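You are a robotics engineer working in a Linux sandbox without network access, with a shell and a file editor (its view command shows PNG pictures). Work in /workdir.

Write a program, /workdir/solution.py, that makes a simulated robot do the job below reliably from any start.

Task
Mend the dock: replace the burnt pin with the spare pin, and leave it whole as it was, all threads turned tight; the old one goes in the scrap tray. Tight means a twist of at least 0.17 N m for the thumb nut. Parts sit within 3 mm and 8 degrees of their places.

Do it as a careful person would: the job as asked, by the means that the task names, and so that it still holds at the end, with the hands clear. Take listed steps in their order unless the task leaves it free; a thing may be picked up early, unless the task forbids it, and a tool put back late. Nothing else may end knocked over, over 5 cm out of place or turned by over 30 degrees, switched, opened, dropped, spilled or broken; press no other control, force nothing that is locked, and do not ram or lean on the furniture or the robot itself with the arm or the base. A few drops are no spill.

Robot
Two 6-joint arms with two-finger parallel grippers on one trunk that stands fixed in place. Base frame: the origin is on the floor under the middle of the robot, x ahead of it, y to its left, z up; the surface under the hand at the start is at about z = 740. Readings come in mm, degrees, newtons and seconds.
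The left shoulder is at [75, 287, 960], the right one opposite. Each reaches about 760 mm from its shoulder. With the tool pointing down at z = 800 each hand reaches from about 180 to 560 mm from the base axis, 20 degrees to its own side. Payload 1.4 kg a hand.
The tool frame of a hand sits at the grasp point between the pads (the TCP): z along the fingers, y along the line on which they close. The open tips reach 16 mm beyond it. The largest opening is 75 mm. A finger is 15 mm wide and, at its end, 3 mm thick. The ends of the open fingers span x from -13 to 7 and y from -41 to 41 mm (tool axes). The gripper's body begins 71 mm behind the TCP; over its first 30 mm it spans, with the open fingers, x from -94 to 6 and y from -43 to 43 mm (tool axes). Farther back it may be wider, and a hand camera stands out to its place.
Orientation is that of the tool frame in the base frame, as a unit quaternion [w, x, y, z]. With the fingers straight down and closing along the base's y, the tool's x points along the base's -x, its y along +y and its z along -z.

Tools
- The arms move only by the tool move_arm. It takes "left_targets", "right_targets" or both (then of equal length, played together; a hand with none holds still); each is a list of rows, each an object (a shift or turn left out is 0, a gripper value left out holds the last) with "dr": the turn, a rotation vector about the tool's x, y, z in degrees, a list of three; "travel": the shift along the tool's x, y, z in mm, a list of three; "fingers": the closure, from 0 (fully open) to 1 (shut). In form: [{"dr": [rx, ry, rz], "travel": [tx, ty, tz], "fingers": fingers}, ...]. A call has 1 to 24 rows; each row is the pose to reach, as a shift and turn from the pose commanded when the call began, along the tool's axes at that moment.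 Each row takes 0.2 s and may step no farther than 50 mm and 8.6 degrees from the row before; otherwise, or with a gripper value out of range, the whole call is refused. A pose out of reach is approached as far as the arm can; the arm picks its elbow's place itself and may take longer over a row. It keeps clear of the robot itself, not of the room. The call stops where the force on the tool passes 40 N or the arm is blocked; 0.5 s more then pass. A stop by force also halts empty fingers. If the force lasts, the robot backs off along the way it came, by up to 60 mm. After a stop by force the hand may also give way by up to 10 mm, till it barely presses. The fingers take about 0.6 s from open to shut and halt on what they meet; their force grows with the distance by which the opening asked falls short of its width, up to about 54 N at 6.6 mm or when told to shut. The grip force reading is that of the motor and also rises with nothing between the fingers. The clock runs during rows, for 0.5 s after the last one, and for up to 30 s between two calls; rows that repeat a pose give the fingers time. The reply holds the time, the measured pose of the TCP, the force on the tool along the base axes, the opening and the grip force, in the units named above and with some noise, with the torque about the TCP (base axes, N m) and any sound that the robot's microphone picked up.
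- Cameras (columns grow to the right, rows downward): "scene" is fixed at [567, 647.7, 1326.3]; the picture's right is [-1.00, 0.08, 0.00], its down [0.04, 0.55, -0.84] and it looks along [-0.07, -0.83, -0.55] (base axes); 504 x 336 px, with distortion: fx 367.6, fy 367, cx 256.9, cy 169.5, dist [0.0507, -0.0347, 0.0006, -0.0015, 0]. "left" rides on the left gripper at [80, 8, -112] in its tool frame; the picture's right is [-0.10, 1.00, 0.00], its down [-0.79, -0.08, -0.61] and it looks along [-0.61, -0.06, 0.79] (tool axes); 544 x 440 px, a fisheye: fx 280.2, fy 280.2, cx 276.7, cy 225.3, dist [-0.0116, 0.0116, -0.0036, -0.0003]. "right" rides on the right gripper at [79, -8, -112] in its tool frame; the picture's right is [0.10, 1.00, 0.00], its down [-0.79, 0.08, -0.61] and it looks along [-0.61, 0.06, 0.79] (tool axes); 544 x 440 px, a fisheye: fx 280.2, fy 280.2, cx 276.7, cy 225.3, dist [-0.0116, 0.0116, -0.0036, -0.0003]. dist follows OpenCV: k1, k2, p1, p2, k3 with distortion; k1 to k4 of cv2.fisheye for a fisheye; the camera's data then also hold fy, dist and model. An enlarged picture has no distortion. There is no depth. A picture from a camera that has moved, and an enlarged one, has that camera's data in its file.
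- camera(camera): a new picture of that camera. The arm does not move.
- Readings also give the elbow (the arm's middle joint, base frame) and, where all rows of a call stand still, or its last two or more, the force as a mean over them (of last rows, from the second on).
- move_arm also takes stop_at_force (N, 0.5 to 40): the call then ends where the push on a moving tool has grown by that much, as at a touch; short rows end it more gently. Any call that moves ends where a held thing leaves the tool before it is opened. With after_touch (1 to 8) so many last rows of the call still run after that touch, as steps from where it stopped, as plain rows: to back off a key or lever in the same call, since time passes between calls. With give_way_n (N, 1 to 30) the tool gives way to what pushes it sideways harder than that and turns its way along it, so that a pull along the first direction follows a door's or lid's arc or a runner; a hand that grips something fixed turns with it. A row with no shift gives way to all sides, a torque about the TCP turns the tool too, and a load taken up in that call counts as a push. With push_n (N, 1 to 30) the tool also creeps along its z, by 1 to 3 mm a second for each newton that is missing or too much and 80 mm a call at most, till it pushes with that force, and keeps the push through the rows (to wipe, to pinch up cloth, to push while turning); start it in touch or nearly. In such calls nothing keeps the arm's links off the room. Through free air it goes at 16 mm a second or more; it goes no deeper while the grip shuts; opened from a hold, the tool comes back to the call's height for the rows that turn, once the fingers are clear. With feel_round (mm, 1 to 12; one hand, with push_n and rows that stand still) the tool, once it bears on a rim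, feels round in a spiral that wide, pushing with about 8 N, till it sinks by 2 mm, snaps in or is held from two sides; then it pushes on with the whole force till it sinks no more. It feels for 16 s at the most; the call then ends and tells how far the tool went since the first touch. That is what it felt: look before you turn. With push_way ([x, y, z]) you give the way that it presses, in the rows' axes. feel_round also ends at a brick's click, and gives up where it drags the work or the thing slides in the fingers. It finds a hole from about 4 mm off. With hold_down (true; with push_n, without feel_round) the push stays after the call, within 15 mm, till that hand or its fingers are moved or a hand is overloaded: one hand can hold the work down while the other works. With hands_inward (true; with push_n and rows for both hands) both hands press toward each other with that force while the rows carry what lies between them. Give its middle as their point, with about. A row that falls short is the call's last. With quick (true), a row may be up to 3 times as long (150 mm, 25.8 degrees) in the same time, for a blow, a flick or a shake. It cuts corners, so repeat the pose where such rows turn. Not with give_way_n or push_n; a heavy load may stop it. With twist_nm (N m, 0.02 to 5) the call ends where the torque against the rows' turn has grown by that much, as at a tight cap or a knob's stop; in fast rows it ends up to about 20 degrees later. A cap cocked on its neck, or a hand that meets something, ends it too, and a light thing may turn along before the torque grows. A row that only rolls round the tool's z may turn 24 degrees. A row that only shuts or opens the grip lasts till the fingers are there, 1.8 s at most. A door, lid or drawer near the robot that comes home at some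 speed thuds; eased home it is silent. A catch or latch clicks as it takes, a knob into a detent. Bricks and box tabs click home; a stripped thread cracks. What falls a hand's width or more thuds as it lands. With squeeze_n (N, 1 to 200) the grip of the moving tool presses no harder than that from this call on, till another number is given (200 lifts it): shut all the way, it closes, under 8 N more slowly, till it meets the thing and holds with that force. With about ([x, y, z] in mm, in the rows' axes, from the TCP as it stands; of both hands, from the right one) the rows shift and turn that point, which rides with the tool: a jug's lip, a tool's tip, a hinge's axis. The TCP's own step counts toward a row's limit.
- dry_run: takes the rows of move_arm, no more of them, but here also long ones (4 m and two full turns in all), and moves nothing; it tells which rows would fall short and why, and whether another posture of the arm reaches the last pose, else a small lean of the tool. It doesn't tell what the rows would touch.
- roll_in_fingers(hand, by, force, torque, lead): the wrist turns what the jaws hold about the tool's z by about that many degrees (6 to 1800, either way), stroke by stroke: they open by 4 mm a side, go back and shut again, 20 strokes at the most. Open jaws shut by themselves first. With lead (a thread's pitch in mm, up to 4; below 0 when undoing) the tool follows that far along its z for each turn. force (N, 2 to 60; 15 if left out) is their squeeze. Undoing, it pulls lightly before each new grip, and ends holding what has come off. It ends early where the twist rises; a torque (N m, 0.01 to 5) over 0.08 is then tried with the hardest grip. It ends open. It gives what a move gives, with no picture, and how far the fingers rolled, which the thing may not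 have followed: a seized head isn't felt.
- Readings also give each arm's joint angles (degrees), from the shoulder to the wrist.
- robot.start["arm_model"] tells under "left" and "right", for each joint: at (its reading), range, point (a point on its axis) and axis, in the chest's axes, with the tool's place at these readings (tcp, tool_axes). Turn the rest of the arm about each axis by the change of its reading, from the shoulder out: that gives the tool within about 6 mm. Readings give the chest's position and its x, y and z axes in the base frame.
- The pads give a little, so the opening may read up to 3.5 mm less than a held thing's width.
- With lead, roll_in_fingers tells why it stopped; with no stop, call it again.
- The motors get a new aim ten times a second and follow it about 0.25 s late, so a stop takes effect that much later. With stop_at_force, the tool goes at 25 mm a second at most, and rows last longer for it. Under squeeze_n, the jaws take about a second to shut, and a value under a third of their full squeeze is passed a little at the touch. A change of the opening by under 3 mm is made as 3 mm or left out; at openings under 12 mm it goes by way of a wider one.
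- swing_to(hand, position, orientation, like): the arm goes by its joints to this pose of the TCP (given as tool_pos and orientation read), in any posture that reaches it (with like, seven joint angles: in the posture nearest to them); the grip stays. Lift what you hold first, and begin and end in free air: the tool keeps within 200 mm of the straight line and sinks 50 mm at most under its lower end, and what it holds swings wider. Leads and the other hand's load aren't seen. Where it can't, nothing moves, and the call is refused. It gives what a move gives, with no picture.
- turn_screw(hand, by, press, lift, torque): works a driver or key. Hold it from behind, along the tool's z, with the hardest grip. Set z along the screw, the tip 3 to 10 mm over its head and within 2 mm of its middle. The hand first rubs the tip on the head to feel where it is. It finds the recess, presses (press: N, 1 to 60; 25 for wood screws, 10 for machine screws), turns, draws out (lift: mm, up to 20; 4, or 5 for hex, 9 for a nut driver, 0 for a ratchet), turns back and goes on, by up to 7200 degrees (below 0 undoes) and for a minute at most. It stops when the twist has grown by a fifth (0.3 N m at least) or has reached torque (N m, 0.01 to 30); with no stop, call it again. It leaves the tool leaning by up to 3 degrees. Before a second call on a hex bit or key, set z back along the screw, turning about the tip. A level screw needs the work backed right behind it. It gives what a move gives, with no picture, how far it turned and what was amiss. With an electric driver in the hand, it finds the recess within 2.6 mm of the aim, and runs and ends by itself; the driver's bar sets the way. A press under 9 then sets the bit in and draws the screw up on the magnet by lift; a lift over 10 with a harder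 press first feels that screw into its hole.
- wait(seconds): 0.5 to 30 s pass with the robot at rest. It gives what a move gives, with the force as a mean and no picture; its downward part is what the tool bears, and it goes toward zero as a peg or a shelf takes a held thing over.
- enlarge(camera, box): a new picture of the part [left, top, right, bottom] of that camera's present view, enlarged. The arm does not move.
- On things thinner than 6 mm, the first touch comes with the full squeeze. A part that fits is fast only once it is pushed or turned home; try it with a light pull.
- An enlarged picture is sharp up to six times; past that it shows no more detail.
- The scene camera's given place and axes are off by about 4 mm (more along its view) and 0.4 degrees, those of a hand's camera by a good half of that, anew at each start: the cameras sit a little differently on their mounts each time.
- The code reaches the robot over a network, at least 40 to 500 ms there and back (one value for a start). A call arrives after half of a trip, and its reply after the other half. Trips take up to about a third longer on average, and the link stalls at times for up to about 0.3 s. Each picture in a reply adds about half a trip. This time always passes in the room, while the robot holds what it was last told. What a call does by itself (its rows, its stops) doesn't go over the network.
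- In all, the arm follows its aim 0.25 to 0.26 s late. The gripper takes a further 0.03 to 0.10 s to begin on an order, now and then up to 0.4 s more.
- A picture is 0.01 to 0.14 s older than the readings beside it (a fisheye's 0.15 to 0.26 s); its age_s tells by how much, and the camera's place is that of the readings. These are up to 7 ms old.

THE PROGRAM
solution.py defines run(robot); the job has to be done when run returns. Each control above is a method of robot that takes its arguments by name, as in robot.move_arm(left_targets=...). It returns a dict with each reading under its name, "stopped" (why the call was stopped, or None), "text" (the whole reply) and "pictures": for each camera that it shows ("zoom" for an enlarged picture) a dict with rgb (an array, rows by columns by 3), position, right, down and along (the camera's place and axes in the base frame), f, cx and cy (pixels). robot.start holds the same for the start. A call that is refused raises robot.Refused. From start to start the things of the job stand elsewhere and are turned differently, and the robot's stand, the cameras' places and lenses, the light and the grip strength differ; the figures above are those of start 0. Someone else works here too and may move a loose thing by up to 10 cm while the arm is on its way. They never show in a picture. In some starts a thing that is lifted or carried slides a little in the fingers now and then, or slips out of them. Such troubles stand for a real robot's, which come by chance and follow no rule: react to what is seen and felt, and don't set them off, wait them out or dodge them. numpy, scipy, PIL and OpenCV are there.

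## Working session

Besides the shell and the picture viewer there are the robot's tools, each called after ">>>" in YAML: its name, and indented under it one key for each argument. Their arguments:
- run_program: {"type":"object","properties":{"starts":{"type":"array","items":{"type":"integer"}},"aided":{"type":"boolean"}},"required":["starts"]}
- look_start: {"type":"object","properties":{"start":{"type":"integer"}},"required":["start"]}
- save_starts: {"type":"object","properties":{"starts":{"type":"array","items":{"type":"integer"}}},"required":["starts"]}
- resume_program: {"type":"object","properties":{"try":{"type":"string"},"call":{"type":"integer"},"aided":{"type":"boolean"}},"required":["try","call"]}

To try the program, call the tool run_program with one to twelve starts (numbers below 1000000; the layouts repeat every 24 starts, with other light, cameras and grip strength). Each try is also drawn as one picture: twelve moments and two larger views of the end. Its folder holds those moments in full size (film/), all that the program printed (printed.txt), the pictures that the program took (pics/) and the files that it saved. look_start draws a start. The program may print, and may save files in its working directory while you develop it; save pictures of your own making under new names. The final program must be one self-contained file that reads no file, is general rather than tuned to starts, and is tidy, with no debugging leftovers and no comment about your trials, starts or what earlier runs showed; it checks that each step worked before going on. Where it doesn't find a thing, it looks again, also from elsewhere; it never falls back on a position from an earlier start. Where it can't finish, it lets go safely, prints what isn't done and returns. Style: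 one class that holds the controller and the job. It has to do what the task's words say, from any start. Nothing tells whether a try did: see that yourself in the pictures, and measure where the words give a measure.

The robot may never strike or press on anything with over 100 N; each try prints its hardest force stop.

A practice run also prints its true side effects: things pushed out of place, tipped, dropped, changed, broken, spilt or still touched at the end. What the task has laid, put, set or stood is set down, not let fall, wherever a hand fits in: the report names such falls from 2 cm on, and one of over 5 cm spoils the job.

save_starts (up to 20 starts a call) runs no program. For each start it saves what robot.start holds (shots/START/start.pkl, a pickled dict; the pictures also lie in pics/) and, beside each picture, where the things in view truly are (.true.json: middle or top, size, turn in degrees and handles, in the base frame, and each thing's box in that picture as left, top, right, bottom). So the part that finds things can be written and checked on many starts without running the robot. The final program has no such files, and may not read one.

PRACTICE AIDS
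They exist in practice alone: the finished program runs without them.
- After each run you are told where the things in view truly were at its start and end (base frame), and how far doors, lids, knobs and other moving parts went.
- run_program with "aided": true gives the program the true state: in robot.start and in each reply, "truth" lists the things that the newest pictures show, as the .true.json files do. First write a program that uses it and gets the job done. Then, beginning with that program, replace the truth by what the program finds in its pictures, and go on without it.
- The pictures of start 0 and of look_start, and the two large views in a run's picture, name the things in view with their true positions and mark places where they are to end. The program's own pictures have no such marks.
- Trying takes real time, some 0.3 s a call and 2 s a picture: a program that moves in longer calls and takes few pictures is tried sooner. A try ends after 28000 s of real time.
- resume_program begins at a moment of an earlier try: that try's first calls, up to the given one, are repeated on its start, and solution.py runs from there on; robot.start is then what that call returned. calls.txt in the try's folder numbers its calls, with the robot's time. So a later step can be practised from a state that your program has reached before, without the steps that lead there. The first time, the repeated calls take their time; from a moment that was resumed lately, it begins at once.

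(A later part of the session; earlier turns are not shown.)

View /workdir/runs/015_start0/film.png

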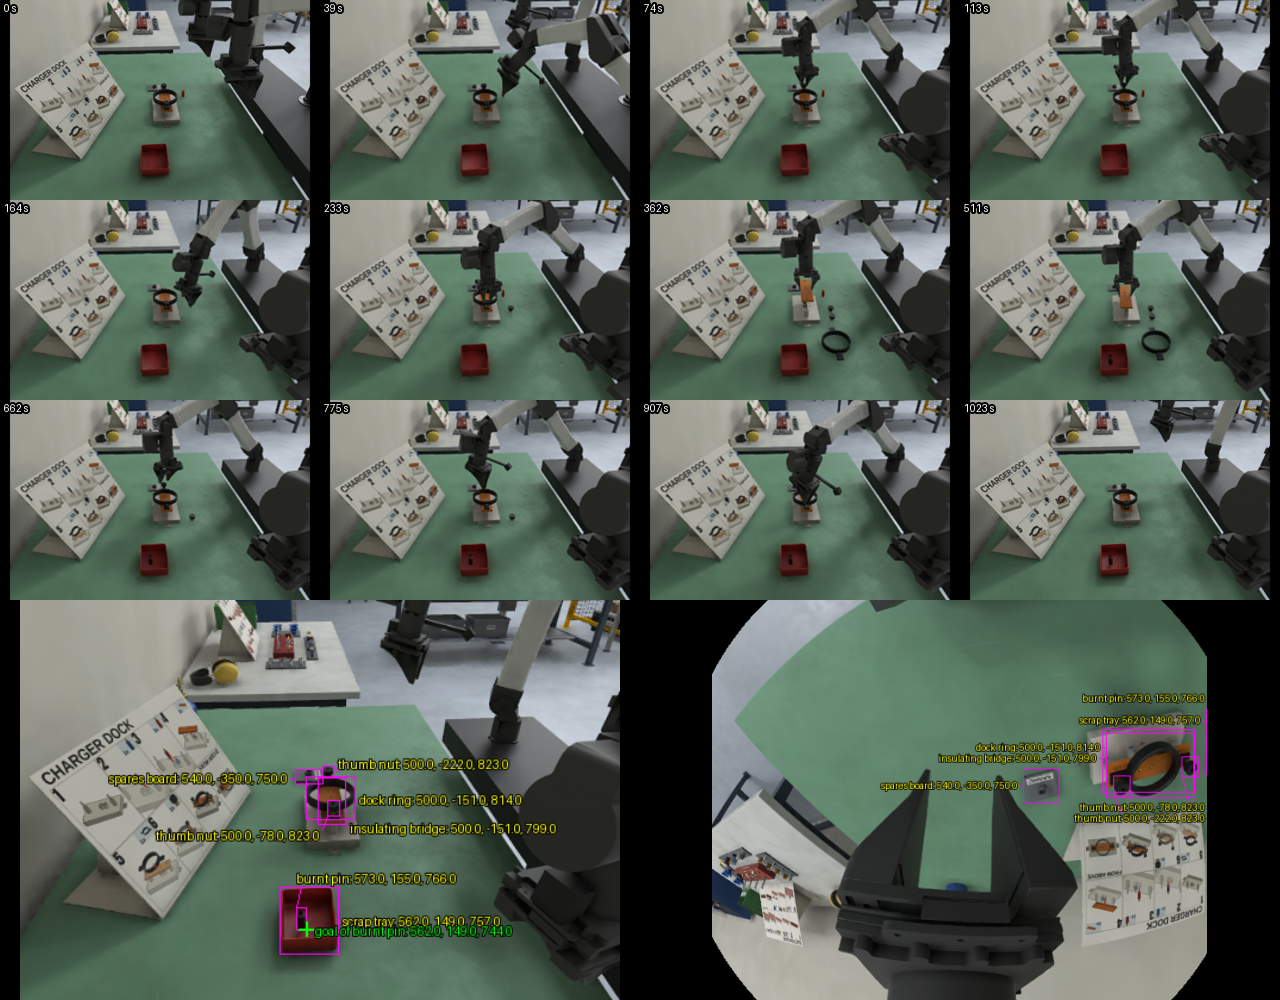

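```bash
cd /workdir; grep -v "    steer\|before opening" runs/015_start0/printed.txt | sed -n '/===== 9 /,$p' | cut -c1-170
```

```text
 351   610  742 r ===== 9 put on and tighten thumb nut 1
 351   610  744 r plan thumb nut right final cost 0.0 from p[-118.3   14.4   33.1] h34 l15 to p[ -3.4 -72.9 108.5] h19 l15 1.6s
 351   610  744 r travel p[-118.3   14.4   67.1] h34 l15 q [ 26  29 109  31  89  -8]
 354   619  752 r   dock 1 0.87/150 ok [ 0.3 -0.6  0.6 -0.  -0.1 -0.1] 
 355   619  754 r   dock 2 0.88/155 ok [-0.   0.  -0.1 -0.  -0.  -0. ] 
 355   619  754 r   measure thumb nut 0.71/165 [-115.4   16.6    0.7   -0.    -0.1   30.6] by [-0.2  0.3  0.1]
 359   626  759 r   lower ok 4 z [-2.5 -0.2  1.   1. ] miss [ 0.4 -0.1  1.   0.  -0.3 -0.1] lead [ 0.8  0.8 -2.5] F[-0.2 -0.1  0.6] T[-0.03, -0.01, 0.02] w42.0
 360   627  760 r     shut p[-118.7   14.3   32.1] h35 l15 F[-0.4 -0.6  2.2] T[0.01, -0.01, 0.0] w23.4
 361   629  763 r   rise 22 -> 21 True F[ 0.4  0.5 -0.5] T[0.03, -0.04, -0.02] w23.4
 361   629  763 r plan thumb nut right final cost 0.0  to p[ -3.8 -73.1 107.4] h19 l15 0.1s
 361   629  763 r travel p[ -3.8 -73.1 137.4] h19 l15 q [10 41 72 56 89 -9]
 364   634  773 r   dock 1 0.94/313 ok [-0.7  2.5  0.5  0.  -0.1  0.1] 
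 365   634  775 r   load ['0.89/135'] [-0.   0.   0.5 -0.1 -0.1  0. ] at [ -0.6 -68.8 112.2  -0.   -0.5  15.1]
 365   634  775 r   dock 2 0.96/616 ok [ 0.4 -0.6 -0.2  0.1  0.2 -0. ] 
 369   640  783 r   lower ok 4 z [-0.6 -0.8 -0.4  0.7] miss [ 0.3  1.   0.7  0.2 -0.2 -0.2] lead [ 1.   0.1 -3.6] F[-0.2 -0.9  0.5] T[0.0, 0.0, 0.01] w23.4
 371   642  787 r   dock 1 0.91/314 ok [ 0.   0.5  0.2  0.  -0.1  0. ] 
 372   642  789 r   load ['0.88/128'] [-0.1 -0.   0.2  0.   0.  -0. ] at [ -0.2 -72.6  85.5  -0.2   0.2  15.2]
 372   642  789 r   dock 2 0.93/643 ok [ 0.1 -0.4 -0.3  0.   0.  -0.1] 
 376   647  797 r   press -> -0.1 z [-2.6 -3.1 -3.9] miss [-0.3 -0.3 -3.9 -0.3  0.3 -0.1] F[-0.4 -0.5  4.1] T[0.25, 0.18, -0.04] w23.4
 376   647  797 r   insert True [  0.5 -71.5  75.9   0.2  -0.3  15.1]
 380   653  803 r   dock 1 0.93/297 ok [-0.3 -0.3  0.  -0.   0.   0. ] 
 381   653  806 r   dock 2 0.96/679 ok [ 0.1 -0.6 -0.4  0.1  0.  -0.1] 
 381   653  806 r   measure thumb nut 0.86/142 [  0.  -72.1  76.3   0.1   0.1  15.5] by [-0.4 -0.7  0.4]
 381   653  806 r strokes right 11 [-105.5  124.5]
 381   653  806 r travel p[  1.5 -74.7 139.7] h-236 l11 q [  11   47   61   80   80 -114]
 384   659  812 r   dock 1 0.90/223 ok [ 1.5 -0.6  0.4  0.  -0.1 -0.1] 
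 385   659  815 r   dock 2 0.84/654 ok [ 0.2 -0.1 -0.6  0.1 -0.1 -0.1] 
 389   665  820 r   lower ok 4 z [-0.7  2.3  0.6 -0. ] miss [-0.3  0.2 -0.  -0.  -0.3 -0.1] lead [ 0.7  1.6 -2.9] F[0.8 0.1 0.6] T[-0.01, 0.01, -0.02] w38.4
 390   668  824 r     stroke 11 p[  0.6 -70.8 109.1] h-91 l11 F[1.1 0.6 1.1] T[0.04, -0.14, 0.05] w23.6
 391   672  827 r     stroke 11 p[  2.7 -73.9 110.9] h-236 l11 F[-3.3 -0.8 -0.7] T[-0.02, -0.01, -0.06] w37.7
 392   675  831 r     stroke 11 p[  0.3 -71.3 110.1] h-91 l12 F[-0.6 -0.4 -0.1] T[-0.13, 0.05, 0.06] w23.4
 393   678  834 r     stroke 11 p[  3.1 -74.8 110.5] h-236 l11 F[0.5 0.4 0.4] T[-0.05, 0.03, -0.02] w38.4
 394   681  839 r     stroke 11 p[  0.1 -71.1 108.9] h-91 l12 F[-0.3  0.6 -0.3] T[-0.14, 0.39, 0.08] w23.1
 395   684  841 r     stroke 11 p[ -0.1 -74.6 107.9] h-236 l11 F[-3.4  0.2  0.5] T[-0.02, -0.02, -0.01] w38.1
 396   688  846 r     stroke 11 p[ -0.  -71.1 107.1] h-91 l12 F[-3.2 -1.5  1.2] T[-0.01, -0.01, 0.08] w23.4
 397   691  849 r     stroke 11 p[  1.9 -74.7 107.2] h-236 l11 F[-1.4 -0.6 -0.5] T[-0.01, 0.01, 0.01] w38.4
 398   694  853 r     stroke 11 p[  1.  -70.8 106.6] h-91 l12 F[3.1 0.8 1.5] T[-0.14, 0.47, 0.04] w23.6
 399   698  856 r     stroke 11 p[  2.  -73.7 106.8] h-236 l11 F[-1.7 -0.7 -0.4] T[-0.02, -0.03, -0.02] w37.6
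 400   701  861 r     stroke 11 p[ -0.3 -70.  105.8] h-91 l12 F[-2.3 -0.7  0. ] T[-0.01, 0.18, 0.05] w23.6
 401   704  863 r     stroke 11 p[  1.  -76.8 105.3] h-236 l11 F[-2.  -0.8  0.2] T[-0.03, -0.01, -0.02] w37.7
 402   708  869 r     stroke 11 p[  0.2 -70.9 103.7] h-91 l12 F[-3.2 -0.5 -0.2] T[-0.12, 0.26, 0.06] w23.6
 403   711  871 r     stroke 11 p[  2.7 -74.4 106. ] h-236 l11 F[ 2.1  1.3 -0.1] T[-0.03, -0.01, -0.01] w37.7
 404   714  878 r     stroke 11 p[  0.6 -72.3 104.8] h-91 l12 F[ 2.3 -0.1  0.4] T[-0.12, 0.24, 0.06] w23.4
 405   717  881 r     stroke 11 p[ -0.6 -73.4 103.1] h-236 l11 F[-2.3 -0.8 -0.4] T[-0.04, -0.05, 0.0] w38.4
 406   721  889 r     stroke 11 p[  1.  -70.8 102.9] h-91 l12 F[1.8 0.2 0.9] T[-0.03, -0.04, 0.05] w23.2
 407   722  890 r     stroke 1 p[ -0.  -70.9 102.5] h-91 l12 F[-1.   0.5 -0.7] T[-0.01, -0.01, 0.03] w38.2
 408   724  893 r strokes right 11 [-105.6  124.4]
 408   724  893 r travel p[  1.5 -74.7 134.3] h-236 l11 q [  11   47   62   79   80 -114]
 411   731  900 r   dock 1 0.93/235 ok [-0.5 -0.2  0.2 -0.   0.   0. ] 
 412   731  902 r   dock 2 0.85/656 ok [ 0.2  0.1 -0.6  0.  -0.  -0.1] 
 412   731  902 r   measure thumb nut 0.82/92 [  0.2 -72.3  70.7   0.2   0.1  14.8] by [ 0.2 -0.2 -0.2]
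 416   737  907 r   lower ok 4 z [-5.   1.8 -0.8 -0.1] miss [-0.3 -0.2 -0.1  0.   0.1 -0.1] lead [ 0.3  1.4 -3.1] F[-0.7 -0.1  0.6] T[0.03, -0.01, -0.05] w38.2
 417   738  909 r     shut p[  1.6 -74.4 104.2] h-235 l11 F[-1.1 -1.3  1.2] T[0.21, -0.27, -0.03] w23.4
 418   740  912 r    inc 118 p[  1.3 -74.9 104.3] h-241 l11 F[ 0.5 -0.4  0.6] T[0.15, -0.12, 0.0] w23.4 
 419   741  915 r    inc 112 p[  1.2 -74.9 104.4] h-247 l11 F[ 0.  -0.5  2.1] T[-0.21, 0.21, 0.01] w23.4 
 420   742  918 r    inc 106 p[  0.9 -74.7 104.3] h-253 l11 F[3.3 1.3 0. ] T[-0.18, 0.32, -0.01] w23.4 
 421   744  921 r    inc 100 p[  0.8 -74.5 104.1] h-259 l11 F[2.9 0.6 0.3] T[-0.14, 0.27, 0.01] w23.4 
 422   745  924 r    inc 94 p[  0.6 -74.6 104.1] h-265 l11 F[ 0.4 -0.5  0.4] T[0.04, -0.15, -0.05] w23.3 
 423   747  927 r    inc 88 p[  0.3 -74.8 104. ] h89 l11 F[2.  0.3 1.3] T[-0.12, 0.33, 0.0] w23.3 
 424   748  931 r    inc 82 p[  0.1 -74.3 104. ] h83 l11 F[-0.2 -1.   0.8] T[0.1, -0.25, 0.0] w23.3 
 425   750  934 r    inc 76 p[ -0.2 -74.5 104.2] h77 l11 F[2.1 0.6 0.6] T[-0.06, 0.29, 0.01] w23.3 
 426   751  937 r    inc 70 p[ -0.3 -74.5 104.2] h71 l11 F[ 0.  -0.2  0.2] T[0.05, -0.26, 0.0] w23.3 
 427   752  940 r    inc 64 p[ -0.3 -74.5 103.9] h65 l11 F[-0.5 -0.6 -0.7] T[-0.01, -0.21, -0.01] w23.3 
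 428   754  944 r    inc 58 p[ -0.6 -73.8 103.9] h60 l11 F[-0.4  0.6 -1.3] T[-0.1, -0.36, 0.01] w23.3 
 429   755  947 r    inc 52 p[ -0.8 -74.5 104.1] h53 l11 F[ 1.8 -1.1  0.4] T[0.16, 0.37, 0.01] w23.3 
 430   757  950 r    inc 46 p[ -1.1 -73.4 104.4] h47 l11 F[ 2.9 -1.3 -0.3] T[0.2, 0.38, 0.0] w23.3 
 431   758  953 r    inc 40 p[ -1.4 -73.8 104.1] h42 l11 F[ 3.  -1.2  0. ] T[0.24, 0.35, -0.03] w23.3 
 432   760  956 r    inc 34 p[ -1.2 -73.7 103.9] h35 l11 F[-0.8 -0.5 -0.4] T[-0.12, -0.2, 0.05] w23.3 
 433   761  959 r    inc 28 p[ -1.3 -73.6 103.9] h30 l11 F[ 0.5  0.  -0.6] T[-0.2, -0.2, 0.03] w23.3 
 434   762  962 r    inc 22 p[ -1.1 -73.5 104. ] h24 l11 F[-0.6  1.1 -1. ] T[-0.12, -0.13, 0.01] w23.3 
 435   764  966 r    inc 16 p[ -1.2 -73.  104. ] h17 l11 F[-0.2  0.8 -0.9] T[-0.2, -0.14, -0.02] w23.3 
 436   765  969 r    inc 10 p[ -1.4 -73.4 103.9] h11 l11 F[ 0.1  0.2 -1.3] T[-0.16, -0.09, -0.03] w23.3 
 437   767  972 r    inc 4 p[ -1.5 -72.9 103.9] h5 l11 F[-0.9 -0.5 -1. ] T[0.03, 0.04, 0.0] w23.3 
 438   768  975 r    inc -2 p[ -1.4 -72.5 103.9] h-0 l11 F[-0.9 -1.  -0.6] T[-0.2, -0.07, 0.01] w23.3 
 439   769  979 r    inc -8 p[ -1.3 -72.  103.9] h-7 l11 F[-1.4 -0.4  0.4] T[-0.08, -0.03, 0.02] w23.3 
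 440   771  982 r    inc -14 p[ -1.2 -72.3 104. ] h-13 l11 F[-1.   0.1  0.2] T[-0.29, -0.03, -0.01] w23.3 
 441   772  985 r    inc -20 p[ -1.2 -71.5 104. ] h-19 l11 F[-0.7  0.  -0.4] T[-0.28, 0.01, -0.03] w23.3 
 442   774  988 r    inc -26 p[ -1.1 -71.1 103.8] h-25 l11 F[-1.2  0.6 -0.9] T[-0.16, -0.01, 0.03] w23.3 
 443   775  992 r    inc -32 p[ -1.1 -71.4 104. ] h-30 l11 F[1.8 0.6 0.9] T[-0.16, 0.06, 0.02] w23.3 
 444   777  995 r    inc -38 p[ -0.9 -71.1 103.7] h-37 l11 F[-0.7  1.1  0.3] T[-0.25, 0.11, -0.01] w23.3 
 445   778  998 r    inc -44 p[ -0.9 -69.9 103.8] h-42 l11 F[ 0.6 -0.3 -0.8] T[-0.16, 0.1, 0.04] w23.2 
 446   780 1001 r    inc -50 p[ -0.5 -70.5 103.7] h-49 l11 F[-2.2 -1.2 -0.8] T[0.25, -0.24, 0.04] w23.2 
 447   781 1003 r    inc -56 p[ -0.3 -70.9 103.8] h-54 l11 F[ 0.6 -0.3  0.7] T[-0.21, 0.18, 0.02] w23.2 
 448   782 1006 r    inc -62 p[ -0.2 -70.4 103.7] h-61 l11 F[ 0.2 -0.4 -0.2] T[-0.2, 0.24, -0.03] w23.2 
 449   784 1008 r    inc -68 p[ -0.  -70.8 103.6] h-67 l11 F[-0.6  0.1  0.1] T[-0.16, 0.23, -0.03] w23.2 
 450   785 1011 r    inc -74 p[ -0.  -70.3 103.5] h-72 l11 F[ 0.1  1.  -0.4] T[-0.2, 0.3, -0.01] w23.2 
 451   786 1015 r    inc -80 p[  0.3 -70.4 103.6] h-79 l11 F[ 0.5  0.1 -0.1] T[-0.03, 0.11, 0.01] w23.2 
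 452   788 1018 r    inc -86 p[  0.1 -69.9 103.4] h-85 l11 F[-0.1 -0.5 -1. ] T[-0.04, 0.0, 0.01] w23.2 
 453   789 1021 r    inc -92 p[  0.2 -70.2 103.4] h-90 l11 F[ 0.3 -0.3 -0.3] T[0.0, 0.11, 0.03] w23.2 
 454   791 1024 r    inc -98 p[  0.5 -70.2 103.4] h-96 l11 F[-2.   0.1 -0.7] T[0.1, -0.36, 0.02] w23.2 
 455   792 1027 r    inc -104 p[ -0.1 -69.8 103.3] h-102 l12 F[-0.4  0.  -0.1] T[-0.03, 0.37, 0.05] w23.2 
 456   794 1029 r    inc -110 p[  0.7 -70.2 103.7] h-106 l11 F[ 1.7 -0.2  0.7] T[0.05, 0.43, -0.01] w23.2 
 458   797 1032 r travel p[  1.5 -74.7 134.3] h-236 l11 q [  11   47   61   79   80 -114]
 463   807 1040 r   lower ok 4 z [-3.5  0.6 -1.5  2.4] miss [ 0.4 -0.1  2.4  0.1 -0.3 -0.1] lead [ 1.2  1.3 -3.3] F[-2.6 -0.7 -0.2] T[0.03, -0.01, 0.06] w38.2
 464   808 1041 r     shut p[  1.5 -74.3 102.1] h-236 l11 F[-0.7  0.6 -0.5] T[0.02, -0.04, 0.03] w23.5
 465   809 1044 r    inc 118 p[  1.5 -74.5 102.2] h-240 l11 F[ 0.1 -0.9  0.4] T[0.07, -0.12, 0.1] w23.5 
 466   811 1046 r    inc 112 p[  1.1 -75.  102.6] h-246 l11 F[ 0.3 -0.3 -1. ] T[0.0, -0.13, 0.06] w23.5 
 467   812 1049 r    inc 106 p[  0.9 -74.7 102.8] h-252 l11 F[-0.2 -0.8 -0.6] T[0.03, -0.27, 0.09] w23.5 
 468   814 1052 r    inc 100 p[  0.8 -74.8 102.7] h-258 l11 F[-0.2 -0.2 -0.3] T[0.08, -0.33, 0.15] w23.5 
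 469   815 1055 r    inc 94 p[  0.4 -74.8 102.1] h-263 l11 F[-0.8 -1.6 -2. ] T[0.02, -0.01, 0.22] w23.5 
 470   816 1058 r    inc 88 p[  0.3 -74.9 102.5] h-269 l11 F[0.6 0.2 1.2] T[-0.02, 0.11, 0.28] w23.5 
 471   818 1062 r    inc 82 p[  0.1 -74.9 102.5] h86 l11 F[ 0.  -2.2 -1.6] T[0.04, -0.12, 0.32] w23.5 
 472   819 1065 r    inc 76 p[  0.1 -75.2 102.7] h80 l11 F[ 1.2 -0.8  3. ] T[0.01, 0.08, 0.39] w23.5 
 473   821 1067 r    inc 70 p[ -0.1 -75.2 102.7] h74 l11 F[1.2 1.2 0.6] T[-0.08, 0.07, 0.45] w23.5 
 474   822 1070 r    inc 64 p[ -0.3 -75.1 102.8] h69 l11 F[ 1.5 -1.1 -0.6] T[0.06, 0.06, 0.56] w23.6 
 478   827 1076 r   dock 1 0.96/260 ok [-1.   0.8  0.6 -0.1  0.   0.2] 
 479   827 1078 r   dock 2 0.94/744 ok [ 0.3  0.1 -0.2 -0.  -0.   0. ] 
 479   827 1079 r   measure thumb nut 0.88/91 [  0.1 -71.9  70.3   0.2  -0.1  15.8] by [ 0.1  0.3 -0.6]
 479   827 1079 r ===== 10 put on and tighten thumb nut 2
 479   827 1080 r plan thumb nut right final cost 0.1 from p[-114.    75.6   32.6] h35 l22 to p[ -4.1  69.6 108.6] h34 l22 1.4s
 479   827 1080 r travel p[-114.    75.6   66.6] h35 l22 q [ 34  30 108  22  92  -1]
 482   836 1088 r   dock 1 0.93/244 ok [-0.3 -1.3  0.3 -0.1 -0.  -0.1] 
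 483   836 1090 r   dock 2 0.93/278 ok [ 0.3  0.1 -0.   0.  -0.  -0.1] 
 483   836 1090 r   measure thumb nut 0.72/180 [-110.5   78.4    0.8    0.1    0.1    1.2] by [-0.6  0.3  0.8]
 487   842 1095 r   lower ok 4 z [-3.2  0.5 -0.2  0. ] miss [ 0.2  0.2  0.  -0.1  0.  -0. ] lead [-0.2  0.4 -2.7] F[ 0.3 -1.1  0. ] T[-0.01, 0.02, -0.02] w41.6
 488   844 1097 r     shut p[-115.1   75.9   32.1] h35 l22 F[ 0.2 -0.3  1.8] T[0.01, -0.03, -0.01] w23.6
 489   846 1099 r   rise 22 -> 20 True F[-0.4 -0.8 -0.4] T[0.0, -0.03, 0.01] w23.6
 489   846 1099 r plan thumb nut right final cost 0.0  to p[ -4.6  69.4 107.3] h34 l22 0.1s
 489   846 1099 r travel p[ -4.6  69.4 137.3] h34 l22 q [26 44 67 50 89 -8]
 492   851 1108 r   dock 1 0.90/321 ok [-0.6  1.4 -0.8 -0.1  0.1  0.2] 
 493   851 1110 r   load ['0.90/158'] [-0.   0.1  0.2 -0.1  0.1  0. ] at [ -3.6  73.2 107.4  -0.5   0.5   0.1]
 493   851 1110 r   dock 2 0.93/496 ok [ 0.2  0.  -0.6 -0.1  0.   0. ] 
 497   857 1117 r   lower ok 4 z [ 1.7  3.  -1.4 -1.4] miss [-0.6 -0.7 -1.4  0.   0.1 -0.2] lead [ 2.6  0.2 -0.1] F[-0.2 -0.2 -0.3] T[-0.01, -0.01, -0.03] w23.6
 499   859 1120 r   dock 1 0.91/351 ok [-0.1 -0.1  0.3  0.  -0.   0. ] 
 500   859 1122 r   load ['0.89/143'] [-0.1 -0.   0.2 -0.  -0.  -0. ] at [ 0.7 72.5 87.7  0.  -0.1  0.2]
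 500   859 1123 r   dock 2 0.93/619 ok [ 0.2 -0.2 -0.4 -0.   0.  -0. ] 
 504   864 1129 r   press -> -0.2 z [-0.9 -2.1 -3.8] miss [-0.2 -0.2 -3.8 -0.2  0.1 -0.2] F[0.3 0.2 2. ] T[-0.03, 0.15, -0.03] w23.6
 504   864 1129 r   insert True [ 0.3 72.3 75.8  0.1 -0.1  0.2]
 508   870 1135 r   dock 1 0.90/292 ok [-0.4  0.3  0.4  0.   0.1  0. ] 
 509   870 1137 r   dock 2 0.92/477 ok [ 0.  -0.2 -0.5 -0.  -0.   0. ] 
 509   870 1137 r   measure thumb nut 0.80/191 [ 0.  72.1 76.1  0.   0.2  0.3] by [-0.3 -0.2  0.3]
 509   870 1138 r strokes right 22 [-49.4 110.6]
 509   870 1138 r travel p[  1.4  67.6 139.7] h-249 l22 q [ 23  61  35  85  68 -87]
 512   876 1144 r   dock 1 0.96/273 ok [-1.3 -0.9 -1.1  0.1 -0.  -0.1] 
 513   876 1145 r   dock 2 0.89/672 ok [-0.4  0.  -0.3 -0.1 -0.2 -0.1] 
 517   882 1150 r   lower ok 4 z [-3.4  2.1  3.   2.4] miss [ 0.3 -0.5  2.4 -0.   0.  -0.2] lead [ 2.6 -0.1 -1.1] F[ 0.2 -0.2 -0.1] T[0.02, -0.01, 0.0] w37.7
 518   886 1155 r     stroke 13 p[ -4.5  76.1 108.9] h-39 l21 F[-2.4 -1.8  0.1] T[0.11, 0.05, 0.03] w23.3
 519   889 1158 r     stroke 12 p[  4.6  70.4 114.5] h-250 l22 F[2.1 1.6 1.4] T[0.0, 0.02, 0.01] w38.3
 520   893 1163 r     stroke 13 p[ -3.9  73.8 111.9] h-38 l22 F[ 0.  -0.2  0.4] T[-0.29, 0.34, 0.03] w23.2
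 521   896 1166 r     stroke 12 p[  1.2  66.  108.5] h-249 l22 F[1.6 0.3 0. ] T[0.0, 0.0, -0.04] w38.2
 522   900 1171 r     stroke 13 p[ -5.   75.8 108.6] h-38 l22 F[-4.  -1.2 -0.5] T[0.04, -0.35, 0.03] w23.3
 523   904 1174 r     stroke 12 p[  0.1  66.7 107.8] h-250 l22 F[-4.6 -1.7 -0.1] T[0.0, 0.0, -0.03] w38.3
 524   907 1179 r     stroke 13 p[ -4.4  75.3 109.3] h-38 l22 F[0.8 1.9 2.3] T[-0.22, 0.36, 0.04] w23.3
 525   911 1182 r     stroke 12 p[ -0.2  67.8 105.2] h-249 l22 F[ 3.2  1.9 -0.4] T[0.0, 0.02, 0.03] w38.3
 526   914 1187 r     stroke 13 p[ -4.6  76.5 107.4] h-39 l21 F[0.5 0.1 1.8] T[0.19, -0.05, 0.01] w23.4
 527   918 1190 r     stroke 12 p[  3.   66.9 110.3] h-249 l22 F[-2.7 -0.5 -0.6] T[-0.01, -0.03, 0.02] w38.4
 528   922 1194 r     stroke 13 p[ -4.3  75.  109.1] h-38 l22 F[1.3 1.  3.4] T[-0.1, 0.1, 0.04] w23.4
 529   925 1197 r     stroke 12 p[  1.   66.4 108.4] h-249 l22 F[-3.7 -0.9 -1.3] T[-0.02, -0.01, 0.01] w38.4
 530   929 1202 r     stroke 13 p[ -4.5  75.6 108.6] h-39 l21 F[-3.3 -0.9  0. ] T[-0.08, -0.08, 0.01] w23.4
 531   932 1205 r     stroke 12 p[  0.8  68.2 105.7] h-250 l22 F[2.5 1.  0. ] T[0.0, 0.02, -0.01] w38.4
 532   936 1209 r     stroke 13 p[ -4.   75.3 105.9] h-38 l22 F[ 1.2 -0.9 -0.4] T[-0.26, 0.44, 0.05] w23.4
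 533   939 1212 r     stroke 12 p[  1.9  68.8 106.9] h-250 l22 F[1.1 0.5 0.4] T[-0.03, -0.04, -0.01] w38.4
 534   943 1216 r     stroke 13 p[ -3.9  75.8 106.4] h-39 l22 F[1.5 2.3 1.5] T[0.08, -0.01, 0.03] w23.5
 535   946 1219 r     stroke 12 p[  0.2  66.3 104.8] h-250 l22 F[2.5 1.1 0.1] T[0.0, 0.06, 0.01] w38.5
 536   950 1224 r     stroke 13 p[ -4.5  76.4 104.8] h-39 l21 F[-4.9 -3.   0.1] T[0.16, -0.4, 0.02] w23.5
 537   953 1227 r     stroke 12 p[  2.9  68.8 106.7] h-250 l22 F[2.8 1.8 0.5] T[-0.01, 0.03, -0.04] w38.5
 538   957 1233 r     stroke 13 p[ -3.5  75.1 106.2] h-39 l22 F[1.8 1.1 1.2] T[-0.2, 0.08, 0.03] w23.5
 539   960 1237 r     stroke 12 p[  1.3  67.6 105. ] h-250 l22 F[-3.2  0.1 -0.8] T[-0.03, -0.04, 0.03] w38.5
 540   964 1244 r     stroke 13 p[ -3.5  73.9 105.6] h-38 l22 F[-2.4 -0.9  0.5] T[-0.29, 0.19, 0.04] w23.5
 541   967 1247 r     stroke 12 p[  0.5  68.9 105. ] h-249 l22 F[ 1.8  1.5 -0.3] T[-0.01, 0.06, -0.01] w37.5
 542   971 1254 r     stroke 13 p[ -4.3  75.7 102. ] h-39 l21 F[-4.5 -2.  -0.6] T[0.13, -0.22, 0.07] w23.6
 543   972 1255 r     stroke 1 p[ -3.5  75.5 102.1] h-39 l21 F[-0.9 -0.8  0.1] T[-0.01, 0.04, 0.01] w37.7
 544   975 1257 r strokes right 22 [-49.4 110.6]
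 544   975 1257 r travel p[  1.4  67.6 134.3] h-249 l22 q [ 23  63  33  85  68 -87]
 547   980 1263 r   dock 1 0.91/296 ok [-0.5 -0.9  0.   0.   0.  -0. ] 
 548   980 1265 r   dock 2 0.88/729 ok [ 0.  -0.2 -0.1 -0.1 -0.  -0. ] 
 548   980 1265 r   measure thumb nut 0.83/196 [-0.2 72.  70.7 -0.1 -0.1  1.7] by [-0.2 -0.1 -0. ]
 552   986 1269 r   lower ok 4 z [-3.2 -0.1 -0.1  1. ] miss [ 0.9 -0.7  1.   0.  -0.4 -0.2] lead [ 1.7  0.3 -3.2] F[1.9 0.5 0.1] T[0.02, -0.02, 0.03] w37.7
 553   988 1271 r     shut p[ -0.4  67.4 102.4] h-249 l22 F[ 0.8 -0.1  0.7] T[-0.05, -0.06, 0.0] w23.6
 554   990 1276 r    twist 30.631376171665593 p[ -6.2  69.8 101.9] h31 l21 F[-2.  -0.8 -0.3] T[-0.06, 0.02, 0.06] w23.6
 555   992 1281 r    twist -41.36862382833441 p[ -4.2  76.1 103.4] h-42 l21 F[ 0.8 -1.1  0.4] T[0.43, -0.1, 0.04] w23.5
 557   996 1284 r travel p[  1.4  67.6 134.3] h-249 l22 q [ 23  63  32  86  68 -87]
 562  1005 1290 r   lower ok 4 z [-3.5  1.4 -0.9 -1.3] miss [-0.1 -0.1 -1.3  0.   0.   0. ] lead [ 1.6 -0.3 -2.7] F[ 0.5 -1.1  0.6] T[0.03, 0.01, 0.01] w37.5
 563  1006 1291 r     shut p[ -0.7  67.3 104.8] h-250 l22 F[0.6 1.3 0.5] T[-0.04, 0.34, 0.02] w23.4
 564  1009 1297 r    twist 30.631376171665593 p[ -5.7  70.2 104.8] h32 l21 F[-0.6 -0.8  1.8] T[0.24, -0.05, 0.14] w23.4
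   !! stopped in row 3 (right hand): the torque grew by the amount asked; the commanded pose is now the measured one | right joints allow a turn about the tool's z of: [1
 565  1010 1299 r    twist -41.36862382833441 p[ -6.1  71.3 105.5] h18 l21 F[0.1 0.  1. ] T[0.26, 0.01, 0.01] w23.4
 566  1012 1302 r F[ 0.   0.9 -0.4] T[0.17, -0.06, 0.06] w23.4
 570  1016 1308 r   dock 1 0.90/359 ok [1.5 0.9 1.3 0.1 0.1 0.1] 
 571  1016 1310 r   dock 2 0.85/686 ok [ 0.4  0.1 -0.5 -0.1  0.1 -0. ] 
 571  1016 1310 r   measure thumb nut 0.78/175 [-0.  72.3 70.5  0.2  0.1 -0.6] by [-0.1  0.2 -0.2]
 571  1016 1310 r travel p[-234.5 -245.2  250. ] h-25 l10 q [-23  -7 109  72  91   2]
 572  1023 1314 r END
```

```bash
cd /workdir; grep -v "    steer\|before opening" runs/015_start8/printed.txt | sed -n '/===== 5 /,$p' | cut -c1-170 | head -50
```

```text
 201   500  554 r ===== 5 put the burnt pin in the scrap tray
 201   500  555 r plan burnt pin left final cost 1.4 from p[-1.5  5.7 58.9] h-73 l30 to p[ 62.4 310.2  35.3] h2 l30 1.6s
 201   500  555 r travel p[-218.1 -365.9  250. ] h-25 l10 q [-29  -8 109  65  88  -3]
 202   509  560 l travel p[ -1.5   5.7 100. ] h-73 l30 q [ 34  58  52  47  69 -36]
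 205   516  568 l   dock 1 0.90/184 ok [ 0.9  1.  -0.4 -0.2 -0.   0.3] 
 206   516  570 l   dock 2 0.88/504 ok [-0.1 -0.2 -0.5  0.   0.1 -0.2] 
 206   516  570 l   measure burnt pin 0.80/109 [ 0.1  0.5 22.6 -0.7 -0.3 -0.3] by [0.1 0.5 0.6]
 210   524  575 l   lower ok 4 z [-5.3  0.6  1.4  2. ] miss [ 0.3 -0.4  2.   0.2 -0.2  0.2] lead [-0.5 -0.7 -4.1] F[-2.1  1.2 -0.3] T[0.03, -0.03, 0.0] w28.1
 211   525  576 l     shut p[-1.4  5.9 57.9] h-74 l31 F[-0.3  0.7  1.5] T[-0.03, -0.02, 0.03] w12.6
 212   528  579 l   rise 40 -> 35 True F[ 0.6 -1.1 -1. ] T[-0.02, 0.0, 0.02] w12.4
 212   528  579 l plan burnt pin left final cost 0.2  to p[ 63.2 310.3  33.8] h2 l30 0.2s
 212   528  579 l travel p[ 63.2 310.3  85.8] h2 l30 q [ 4 42 86 23 90  4]
 215   534  588 l   dock 1 0.65/13 ok [0. 0. 0. 0. 0. 0.] 
 216   534  590 l   load ['0.92/135'] [-1.3  0.4  1.9 -0.8 -1.   0.4] at [ 70.  308.4  49.3   0.1  -0.9  74.4]
 216   534  590 l   dock 2 0.65/13 ok [0. 0. 0. 0. 0. 0.] 
 216   534  590 l   measure scrap tray 0.73/181 [ 63.5 305.2  -1.4   0.3   1.    0.2] by [-4.4 -5.2  4.1]
 219   541  596 l   press -> 5.1 z [-2.  -6.2] miss [-2.4 -0.5 -6.2  0.1  0.8 -0. ] F[-2.3 -0.7  2.6] T[0.03, 0.02, 0.03] w12.4
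 223   547  603 l   dock 1 0.71/12 ok [0. 0. 0. 0. 0. 0.] 
 224   547  604 l   dock 2 0.67/12 ok [0. 0. 0. 0. 0. 0.] 
 224   547  604 l   measure burnt pin 0.54/122 [ 69.4 310.5   5.1  -0.6  -0.9  75.1] by [-1.5 -0.2  1.4]
 224   547  605 l   guesses burnt pin 626 [(0.72, [85, 306, 11, -5, 92, 8]), (0.69, [126, 306, 6, -127, 3, 127])]
 225   547  607 l   measure burnt pin 0.22/45 [105.3 310.8  22.3   1.9 -89.4   1.9] by [-20.4   4.   15.9]
 225   547  607 l   measure burnt pin 0.21/32 [117.5 313.9  15.9   8.6 -85.    9.3] by [-9.4  2.2 10.1]
 225   547  607 l   guesses burnt pin 1066 [(0.2, [82, 310, 12, -113, 26, 113]), (0.15, [35, 326, 8, 20, 87, -19])]
 225   547  607 l   guesses burnt pin 178 [(0.45, [154, 161, 10, -114, 29, 114]), (0.4, [155, 162, 8, -112, 27, 115])]
 226   547  609 l   measure burnt pin 0.15/18 [153.4 162.5  10.2 -19.1 -88.7 -19. ] by [-0.2  1.3  0.4]
 226   547  609 l   measure burnt pin 0.15/17 [156.2 162.4   8.5 -17.6 -87.8 -17.9] by [0.8 0.6 0.4]
 226   547  609 l   measure burnt pin 0.15/17 [153.4 166.2  11.  -16.3 -88.1 -16.5] by [1.7 1.1 1.2]
 226   547  609 l   measure burnt pin 0.29/45 [157.9 184.6  14.4   6.4 -89.9   6.4] by [ 0.9 -7.2  7.9]
 226   547  609 l   guesses burnt pin 277 [(0.37, [282, 114, 9, 128, 3, -123]), (0.33, [254, 107, 8, -16, 89, 15])]
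 227   547  611 l   measure burnt pin 0.21/23 [282.  112.7   9.9   1.3 -92.5   1.3] by [-0.1 -1.2  1.1]
 227   547  611 l   measure burnt pin 0.25/31 [ 254.9  108.5    8.6 -117.3  -17.5 -118.9] by [1.  1.4 0.2]
 227   547  611 l   measure burnt pin 0.15/19 [292.8 119.9   9.   14.9 -90.1  14.6] by [0.6 1.9 2.1]
 227   547  611 l   measure burnt pin 0.27/33 [ 246.3  109.3    9.9 -109.5  -23.5 -117.5] by [-0.2  0.   1.5]
 227   547  611 l travel p[ 45.6 304.9 137.9] h-2 l15 q [ 5 49 57 59 88  1]
 230   556  616 l   dock 1 0.87/41 ok [ 1.   2.1 -0.2 -0.  -0.1  0.2] 
 230   556  616 l   guesses burnt pin 290 [(0.71, [74, 309, -3, 0, -1, 6]), (0.56, [56, 314, 7, 7, 91, -8])]
 231   556  618 l   measure burnt pin 0.51/81 [ 69.3 310.5   5.4   0.2  -1.4   6.3] by [-4.7  1.   7.9]
 231   556  618 l   measure burnt pin 0.28/55 [ 44.2 313.3  23.9 124.2  -7.2 123.5] by [-11.9  -0.9  17. ]
 231   556  618 l   measure burnt pin 0.27/54 [ 43.9 313.5  24.3 124.1  -7.5 123.3] by [-13.1  -5.6  16.9]
 231   556  618 l   measure burnt pin 0.17/24 [113.9 317.    6.4  14.8 -88.7  14.9] by [-1.4  4.2  0.8]
 231   556  619 l   guesses burnt pin 263 [(0.58, [51, 370, 7, -2, 93, 1]), (0.54, [50, 370, 10, 5, 91, -2])]
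 231   556  619 l   guesses burnt pin 92 [(0.3, [7, 331, 10, -43, 83, 41]), (0.29, [45, 371, 10, 104, 40, -103])]
 231   556  619 l   guesses burnt pin 130 [(0.47, [164, 175, 8, -123, -1, 128]), (0.38, [166, 158, 4, -116, 24, 115])]
 232   556  621 l   measure burnt pin 0.25/36 [162.  175.1   8.1  -1.1 -88.   -1.2] by [-1.6  0.  -0.2]
 232   556  621 l   measure burnt pin 0.27/38 [165.4 161.    4.  -12.1 -90.1 -11.9] by [-1.   3.  -0.5]
 232   556  621 l   measure burnt pin 0.08/12 [ 103.4  154.6    6.  -106.8  -33.1 -108.3] by [-2.  -2.9  0.6]
 232   556  621 l   measure burnt pin 0.22/32 [164.9 162.2   6.6 -13.4 -89.4 -13.3] by [ 2.6  2.6 -0.8]
 232   556  621 l travel p[ 53.6 277.4 135.2] h53 l20 q [ 10  52  52  66 105  59]
 235   563  626 l   dock 1 0.00/0 ok [0. 0. 0. 0. 0. 0.] 
```

```bash
cd /workdir; grep -v "    steer\|before opening\|   stroke \|  dock [123]" runs/015_start8/printed.txt | sed -n '1,/===== 5 /p' | cut -c1-170
```

```text
   0     0    0 r ===== 0 look at the dock
   0     0    0 l travel p[290.4 410.  990. ] h25 l10 q [-26  -3 105  69  90  -1]
   1     5    3 r travel p[ 290.2 -410.   990. ] h-25 l10 q [-26  -3 105  69  90  -1]
   2    10    7 r travel p[ 403.3 -124.   955.5] h26 l15 q [27 21 85 59 90  1]
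   6    17   17 r   guesses bridge 2754 [(0.56, [511, -26, 795, 0, 0, 1]), (0.5, [512, -26, 795, 0, 2, -178])]
   6    17   17 r calibrate True ['0.81/240', '0.93/196', '0.93/196'] mount [  75.7   -9.8 -105.7  -30.7  -27.6   81.1] state [ 0.1  0.3  0.2  3.4  1.1 -0.1 12.7  9.2  0.
   6    17   17 r travel p[-218.1 -365.9  250. ] h-25 l10 q [-29  -5 106  65  88  -3]
   7    25   21 l travel p[-64.7  42.7 192. ] h-38 l20 q [39 37 66 57 90  1]
  11    32   32 l   guesses bridge 3362 [(0.6, [495, -53, 789, -1, 3, 0]), (0.55, [493, -51, 794, 0, 0, 0])]
  11    32   33 l calibrate True ['0.85/242', '0.93/271', '0.93/272'] mount [  79.4    7.6 -111.4  -28.4  -31.3   91.8] state [ -0.7  -0.1  -0.1  -0.6   2.7   0.8 -16.5  
  14    36   39 l   way [ 0.1  0.4 54.   0.   0.  -0. ]
  14    36   39 l   guesses scrap tray 2710 [(0.66, [50, 294, 0, 1, 0, 91]), (0.61, [63, 305, -3, -1, -1, 0])]
  14    36   39 l   guesses spare pin 117 [(0.65, [-90, -165, 10, 59, 74, -58]), (0.64, [-88, -169, 2, -1, -1, -5])]
  15    36   41 l   measure spare pin 0.70/74 [ -89.1 -161.4   12.7   76.4  -60.7   80.3] by [1.  4.  2.6]
  15    36   41 l   measure spare pin 0.91/117 [ -85.  -179.4   -4.6    0.2    0.2   -6.5] by [  3.4 -10.   -6.7]
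  15    36   41 l   measure spare pin 0.69/73 [ -89.1 -161.3   12.8   75.8  -60.3   80.7] by [0.1 2.5 3.4]
  15    36   41 l   measure spare pin 0.70/75 [ -89.1 -161.4   12.7   75.4  -60.    80.9] by [-0.6  5.4  5.1]
  15    36   41 l travel p[-54.7  -8.7 139.1] h3 l25 q [ 44  54  50  59 105  43]
  19    44   50 l   guesses scrap tray 3135 [(0.57, [62, 303, -1, 0, 2, 2]), (0.55, [67, 308, -5, -1, 1, 176])]
  20    44   52 l   measure scrap tray 0.79/133 [ 67.9 310.1  -5.5   0.1   0.4   0.1] by [ 6.   7.3 -4.4]
  20    44   52 l   measure scrap tray 0.80/134 [  68.3  310.7   -5.8   -0.3    0.1 -179.9] by [ 1.5  2.7 -1. ]
  20    44   52 l   measure scrap tray 0.80/135 [ 68.1 310.3  -5.6   0.1   0.3   0.1] by [ 6.3  8.4 -4.3]
  20    44   53 l   measure scrap tray 0.41/73 [ 53.6 297.   -0.6   5.1   0.7  94.2] by [-4.4 -4.1  3. ]
  20    44   53 l travel p[-190.   453.6  250. ] h25 l10 q [-23   1 101  69  88   1]
  21    53   57 r travel p[-61.7 -23.1 203. ] h31 l15 q [32 31 73 58 89  1]
  25    60   67 r travel p[-21.2 -29.5 151.1] h72 l15 q [ 29  41  67  57  79 -42]
  29    66   75 r ===== 1 take off thumb nut 1
  29    66   76 r strokes right 11 [-85.1 134.9]
  29    66   76 r travel p[ -0.2 -69.1 133.4] h-85 l11 q [ 21  46  62  71  99 107]
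  37    82   90 r   lower ok 4 z [-3.9 -0.8  0.4  0.1] miss [ 0.7  0.   0.1  0.1  0.  -0. ] lead [ 0.7 -2.2 -3.8] F[0.3 0.  0.1] T[-0.03, -0.04, 0.01] w38.0
  60   160  176 r plan thumb nut right final cost 0.7 from p[ -3.4 -72.9 108.5] h17 l15 to p[-108.3   -2.    32.5] h47 l15 1.5s
  60   160  176 r travel p[ -3.4 -72.9 142.5] h17 l15 q [23 39 73 49 91  6]
  64   166  184 r   measure thumb nut 0.81/136 [  0.2 -72.5  76.2   0.1   0.1   0.8] by [ 0.2 -0.5  0.2]
  68   174  188 r   lower ok 4 z [-2.1  1.   0.1  0.1] miss [ 0.4  0.2  0.1 -0.1 -0.2 -0.3] lead [ 0.8 -1.8 -3.2] F[-2.6 -1.1 -1. ] T[0.03, 0.0, 0.02] w42.1
  69   175  190 r     shut p[ -3.1 -73.2 108. ] h18 l15 F[ 0.   0.5 -0.1] T[-0.01, -0.02, -0.02] w23.8
  70   178  192 r   rise 30 -> 26 True F[-1.1 -0.2 -1.2] T[0.01, 0.0, 0.0] w23.8
  70   178  193 r plan thumb nut right final cost 0.7  to p[-108.1   -2.    31.8] h47 l15 0.6s
  70   178  193 r travel p[-108.1   -2.    53.8] h47 l15 q [ 38  35 101  25  87  -9]
  74   184  203 r   load ['0.82/139'] [ 0.6  0.   0.6 -0.2  0.3  0. ] at [-103.7   -2.8   24.4   -0.3    0.1   29.7]
  78   191  210 r   press -> 0.0 z [ 1.1  0.1 -4. ] miss [-0.1  0.6 -4.   0.1  0.1 -0.1] F[0.6 0.6 5.1] T[0.0, 0.04, 0.0] w23.8
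  83   197  220 r   measure thumb nut 0.72/169 [-105.5   -0.6    0.7    0.1   -0.    30.4] by [ 0.2 -0.4  0.7]
  83   197  220 r ===== 2 take off thumb nut 2
  83   197  221 r strokes right 28 [-30.7 109.3]
  83   197  221 r travel p[ -4.7  75.  133.4] h-31 l28 q [ 42  66  27  75 115  71]
  91   215  235 r   lower ok 4 z [1.4 7.  4.5 2.3] miss [-0.6  0.1  2.3  0.1  0.2 -0. ] lead [1.1 1.2 3.1] F[ 1.6  1.7 -0.1] T[0.0, 0.02, 0.01] w37.6
 126   373  404 r plan thumb nut right final cost 1.0 from p[ -3.4  68.6 108.6] h47 l22 to p[-107.1   57.1   32.6] h47 l22 1.1s
 126   373  404 r travel p[ -3.4  68.6 142.6] h47 l22 q [37 52 50 51 85 -9]
 130   378  411 r   measure thumb nut 0.81/198 [-0.2 72.2 76.1  0.1 -0.   2.4] by [-0.2  0.2  0.1]
 139   394  422 r   lower ok 9 z [ 3.9 -0.8 -4.8 -3.3  3.6 -0.2  0.5 -0.6 -0.7] miss [ 0.6 -0.2 -0.7 -0.  -0.2 -0. ] lead [ 1.9 -0.1  0.3] F[ 1.5  0.8 -0.4] T[0.0, 0.0, -
 140   396  423 r     shut p[ -3.4  68.3 109.3] h49 l23 F[ 0.1 -0.2  1.1] T[-0.01, 0.02, -0.06] w23.2
 141   398  427 r   rise 30 -> 34 True F[2.2 1.8 0.9] T[-0.01, 0.0, 0.0] w23.2
 141   398  427 r plan thumb nut right final cost 0.9  to p[-107.4   57.1   33.2] h47 l23 0.5s
 141   398  427 r travel p[-107.4   57.1   55.2] h47 l23 q [ 44  36 100  17  89  -2]
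 145   405  439 r   load ['0.89/167'] [ 0.2 -0.2  0.2  0.6 -0.4 -0.3] at [-104.    57.2   23.3   -0.3   -0.7    0.4]
 150   413  448 r   press -> -0.8 z [ 0.  -0.6 -2.8 -3.2] miss [-1.  -0.4 -3.2  0.   0.2 -0.2] F[ 0.4 -0.4  1.8] T[-0.01, 0.02, 0.0] w23.2
 155   419  456 r   measure thumb nut 0.73/179 [-102.7   62.1    0.5    0.1   -0.     1.1] by [-0.   1.2  1.3]
 155   419  456 r ===== 3 take off the ring
 155   419  457 r plan ring right final cost 1.6 from p[-44.8  22.   88.5] h62 l15 to p[-226.1  165.    24.5] h62 l15 1.3s
 155   419  457 r travel p[-44.8  22.  122.5] h62 l15 q [ 36  43  70  49  82 -25]
 159   428  467 r   measure ring 0.95/340 [ 0.3  0.  64.   0.   0.   0.1] by [-0.  -0.1 -0. ]
 163   436  472 r   lower ok 4 z [-3.2  0.3  0.4  0.5] miss [ 0.3  0.1  0.5  0.1 -0.2 -0. ] lead [ 2.6 -1.6 -2.7] F[-1.3 -0.7 -0.1] T[-0.01, 0.01, -0.01] w26.3
 164   437  473 r     shut p[-44.1  21.7  88.3] h62 l15 F[0.8 0.2 0.6] T[-0.13, 0.01, 0.01] w7.0
 165   440  477 r   rise 42 -> 37 True F[-1.1 -0.4 -2. ] T[0.02, -0.02, 0.04] w7.0
 165   440  477 r plan ring right final cost 1.5  to p[-225.9  165.3   24.3] h62 l15 0.1s
 165   440  477 r travel p[-225.9  165.3   46.3] h62 l15 q [64 47 82 32 90  3]
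 169   446  487 r   load ['0.92/294'] [-0.1 -0.   0.5 -0.2 -0.1 -0. ] at [-181.4  142.8   25.     0.1    0.4    0.3]
 173   452  494 r   press -> 1.8 z [-1.7 -3.8 -5.8] miss [-0.9 -1.7 -5.8 -0.3  0.2 -0.1] F[-0.8 -0.1  2.8] T[-0.06, 0.08, 0.04] w7.0
 178   458  503 r   measure ring 0.89/336 [-179.3  144.9    2.5    0.3    0.1    0.1] by [ 0.7 -0.1  0.6]
 178   458  503 r ===== 4 take off the bridge
 178   458  504 r plan bridge right final cost 2.3 from p[ 0.5 -3.9 73. ] h-268 l15 to p[-188.5  -80.3   19. ] h-268 l15 0.7s
 178   458  504 r travel p[  0.5  -3.9 107. ] h-268 l15 q [ 30  53  56  59  76 -60]
 182   466  513 r   measure bridge 0.99/283 [ 0.1 -0.1 54.5 -0.1 -0.2 -0. ] by [-0.4  0.2  0.5]
 186   474  518 r   lower ok 4 z [-5.   0.6  1.4  0.6] miss [ 0.9  0.8  0.6  0.1 -0.1 -0. ] lead [ 1.9 -1.  -3.9] F[-0.1 -0.3 -0.2] T[-0.01, -0.01, 0.0] w67.9
 187   476  519 r     shut p[-0.4 -4.  72.6] h-268 l15 F[0.1 0.4 2.4] T[-0.04, -0.01, -0.01] w47.7
 188   480  524 r   rise 52 -> 48 True F[-0.6 -1.  -2.4] T[0.02, -0.01, 0.02] w47.7
 188   480  524 r plan bridge right final cost 2.0  to p[-188.5  -80.8   18.1] h-268 l15 0.2s
 188   480  524 r travel p[-188.5  -80.8   40.1] h-268 l15 q [ 36  19 131  17  76 -55]
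 192   487  538 r   load ['0.98/251'] [-0.9 -0.1  0.3 -0.1  0.1 -0.2] at [-190.2  -79.    19.5   -0.2    0.8    0.1]
 196   494  546 r   press -> 0.6 z [-0.2 -4.3 -4.6] miss [ 0.5  1.  -4.6  0.  -0.3  0.1] F[-0.9 -0.5  4.6] T[-0.01, -0.11, -0.04] w47.7
 201   500  554 r   measure bridge 0.99/297 [-188.6  -77.5    1.3   -0.2    0.    -0. ] by [0.5 0.3 0.7]
 201   500  554 r ===== 5 put the burnt pin in the scrap tray
```

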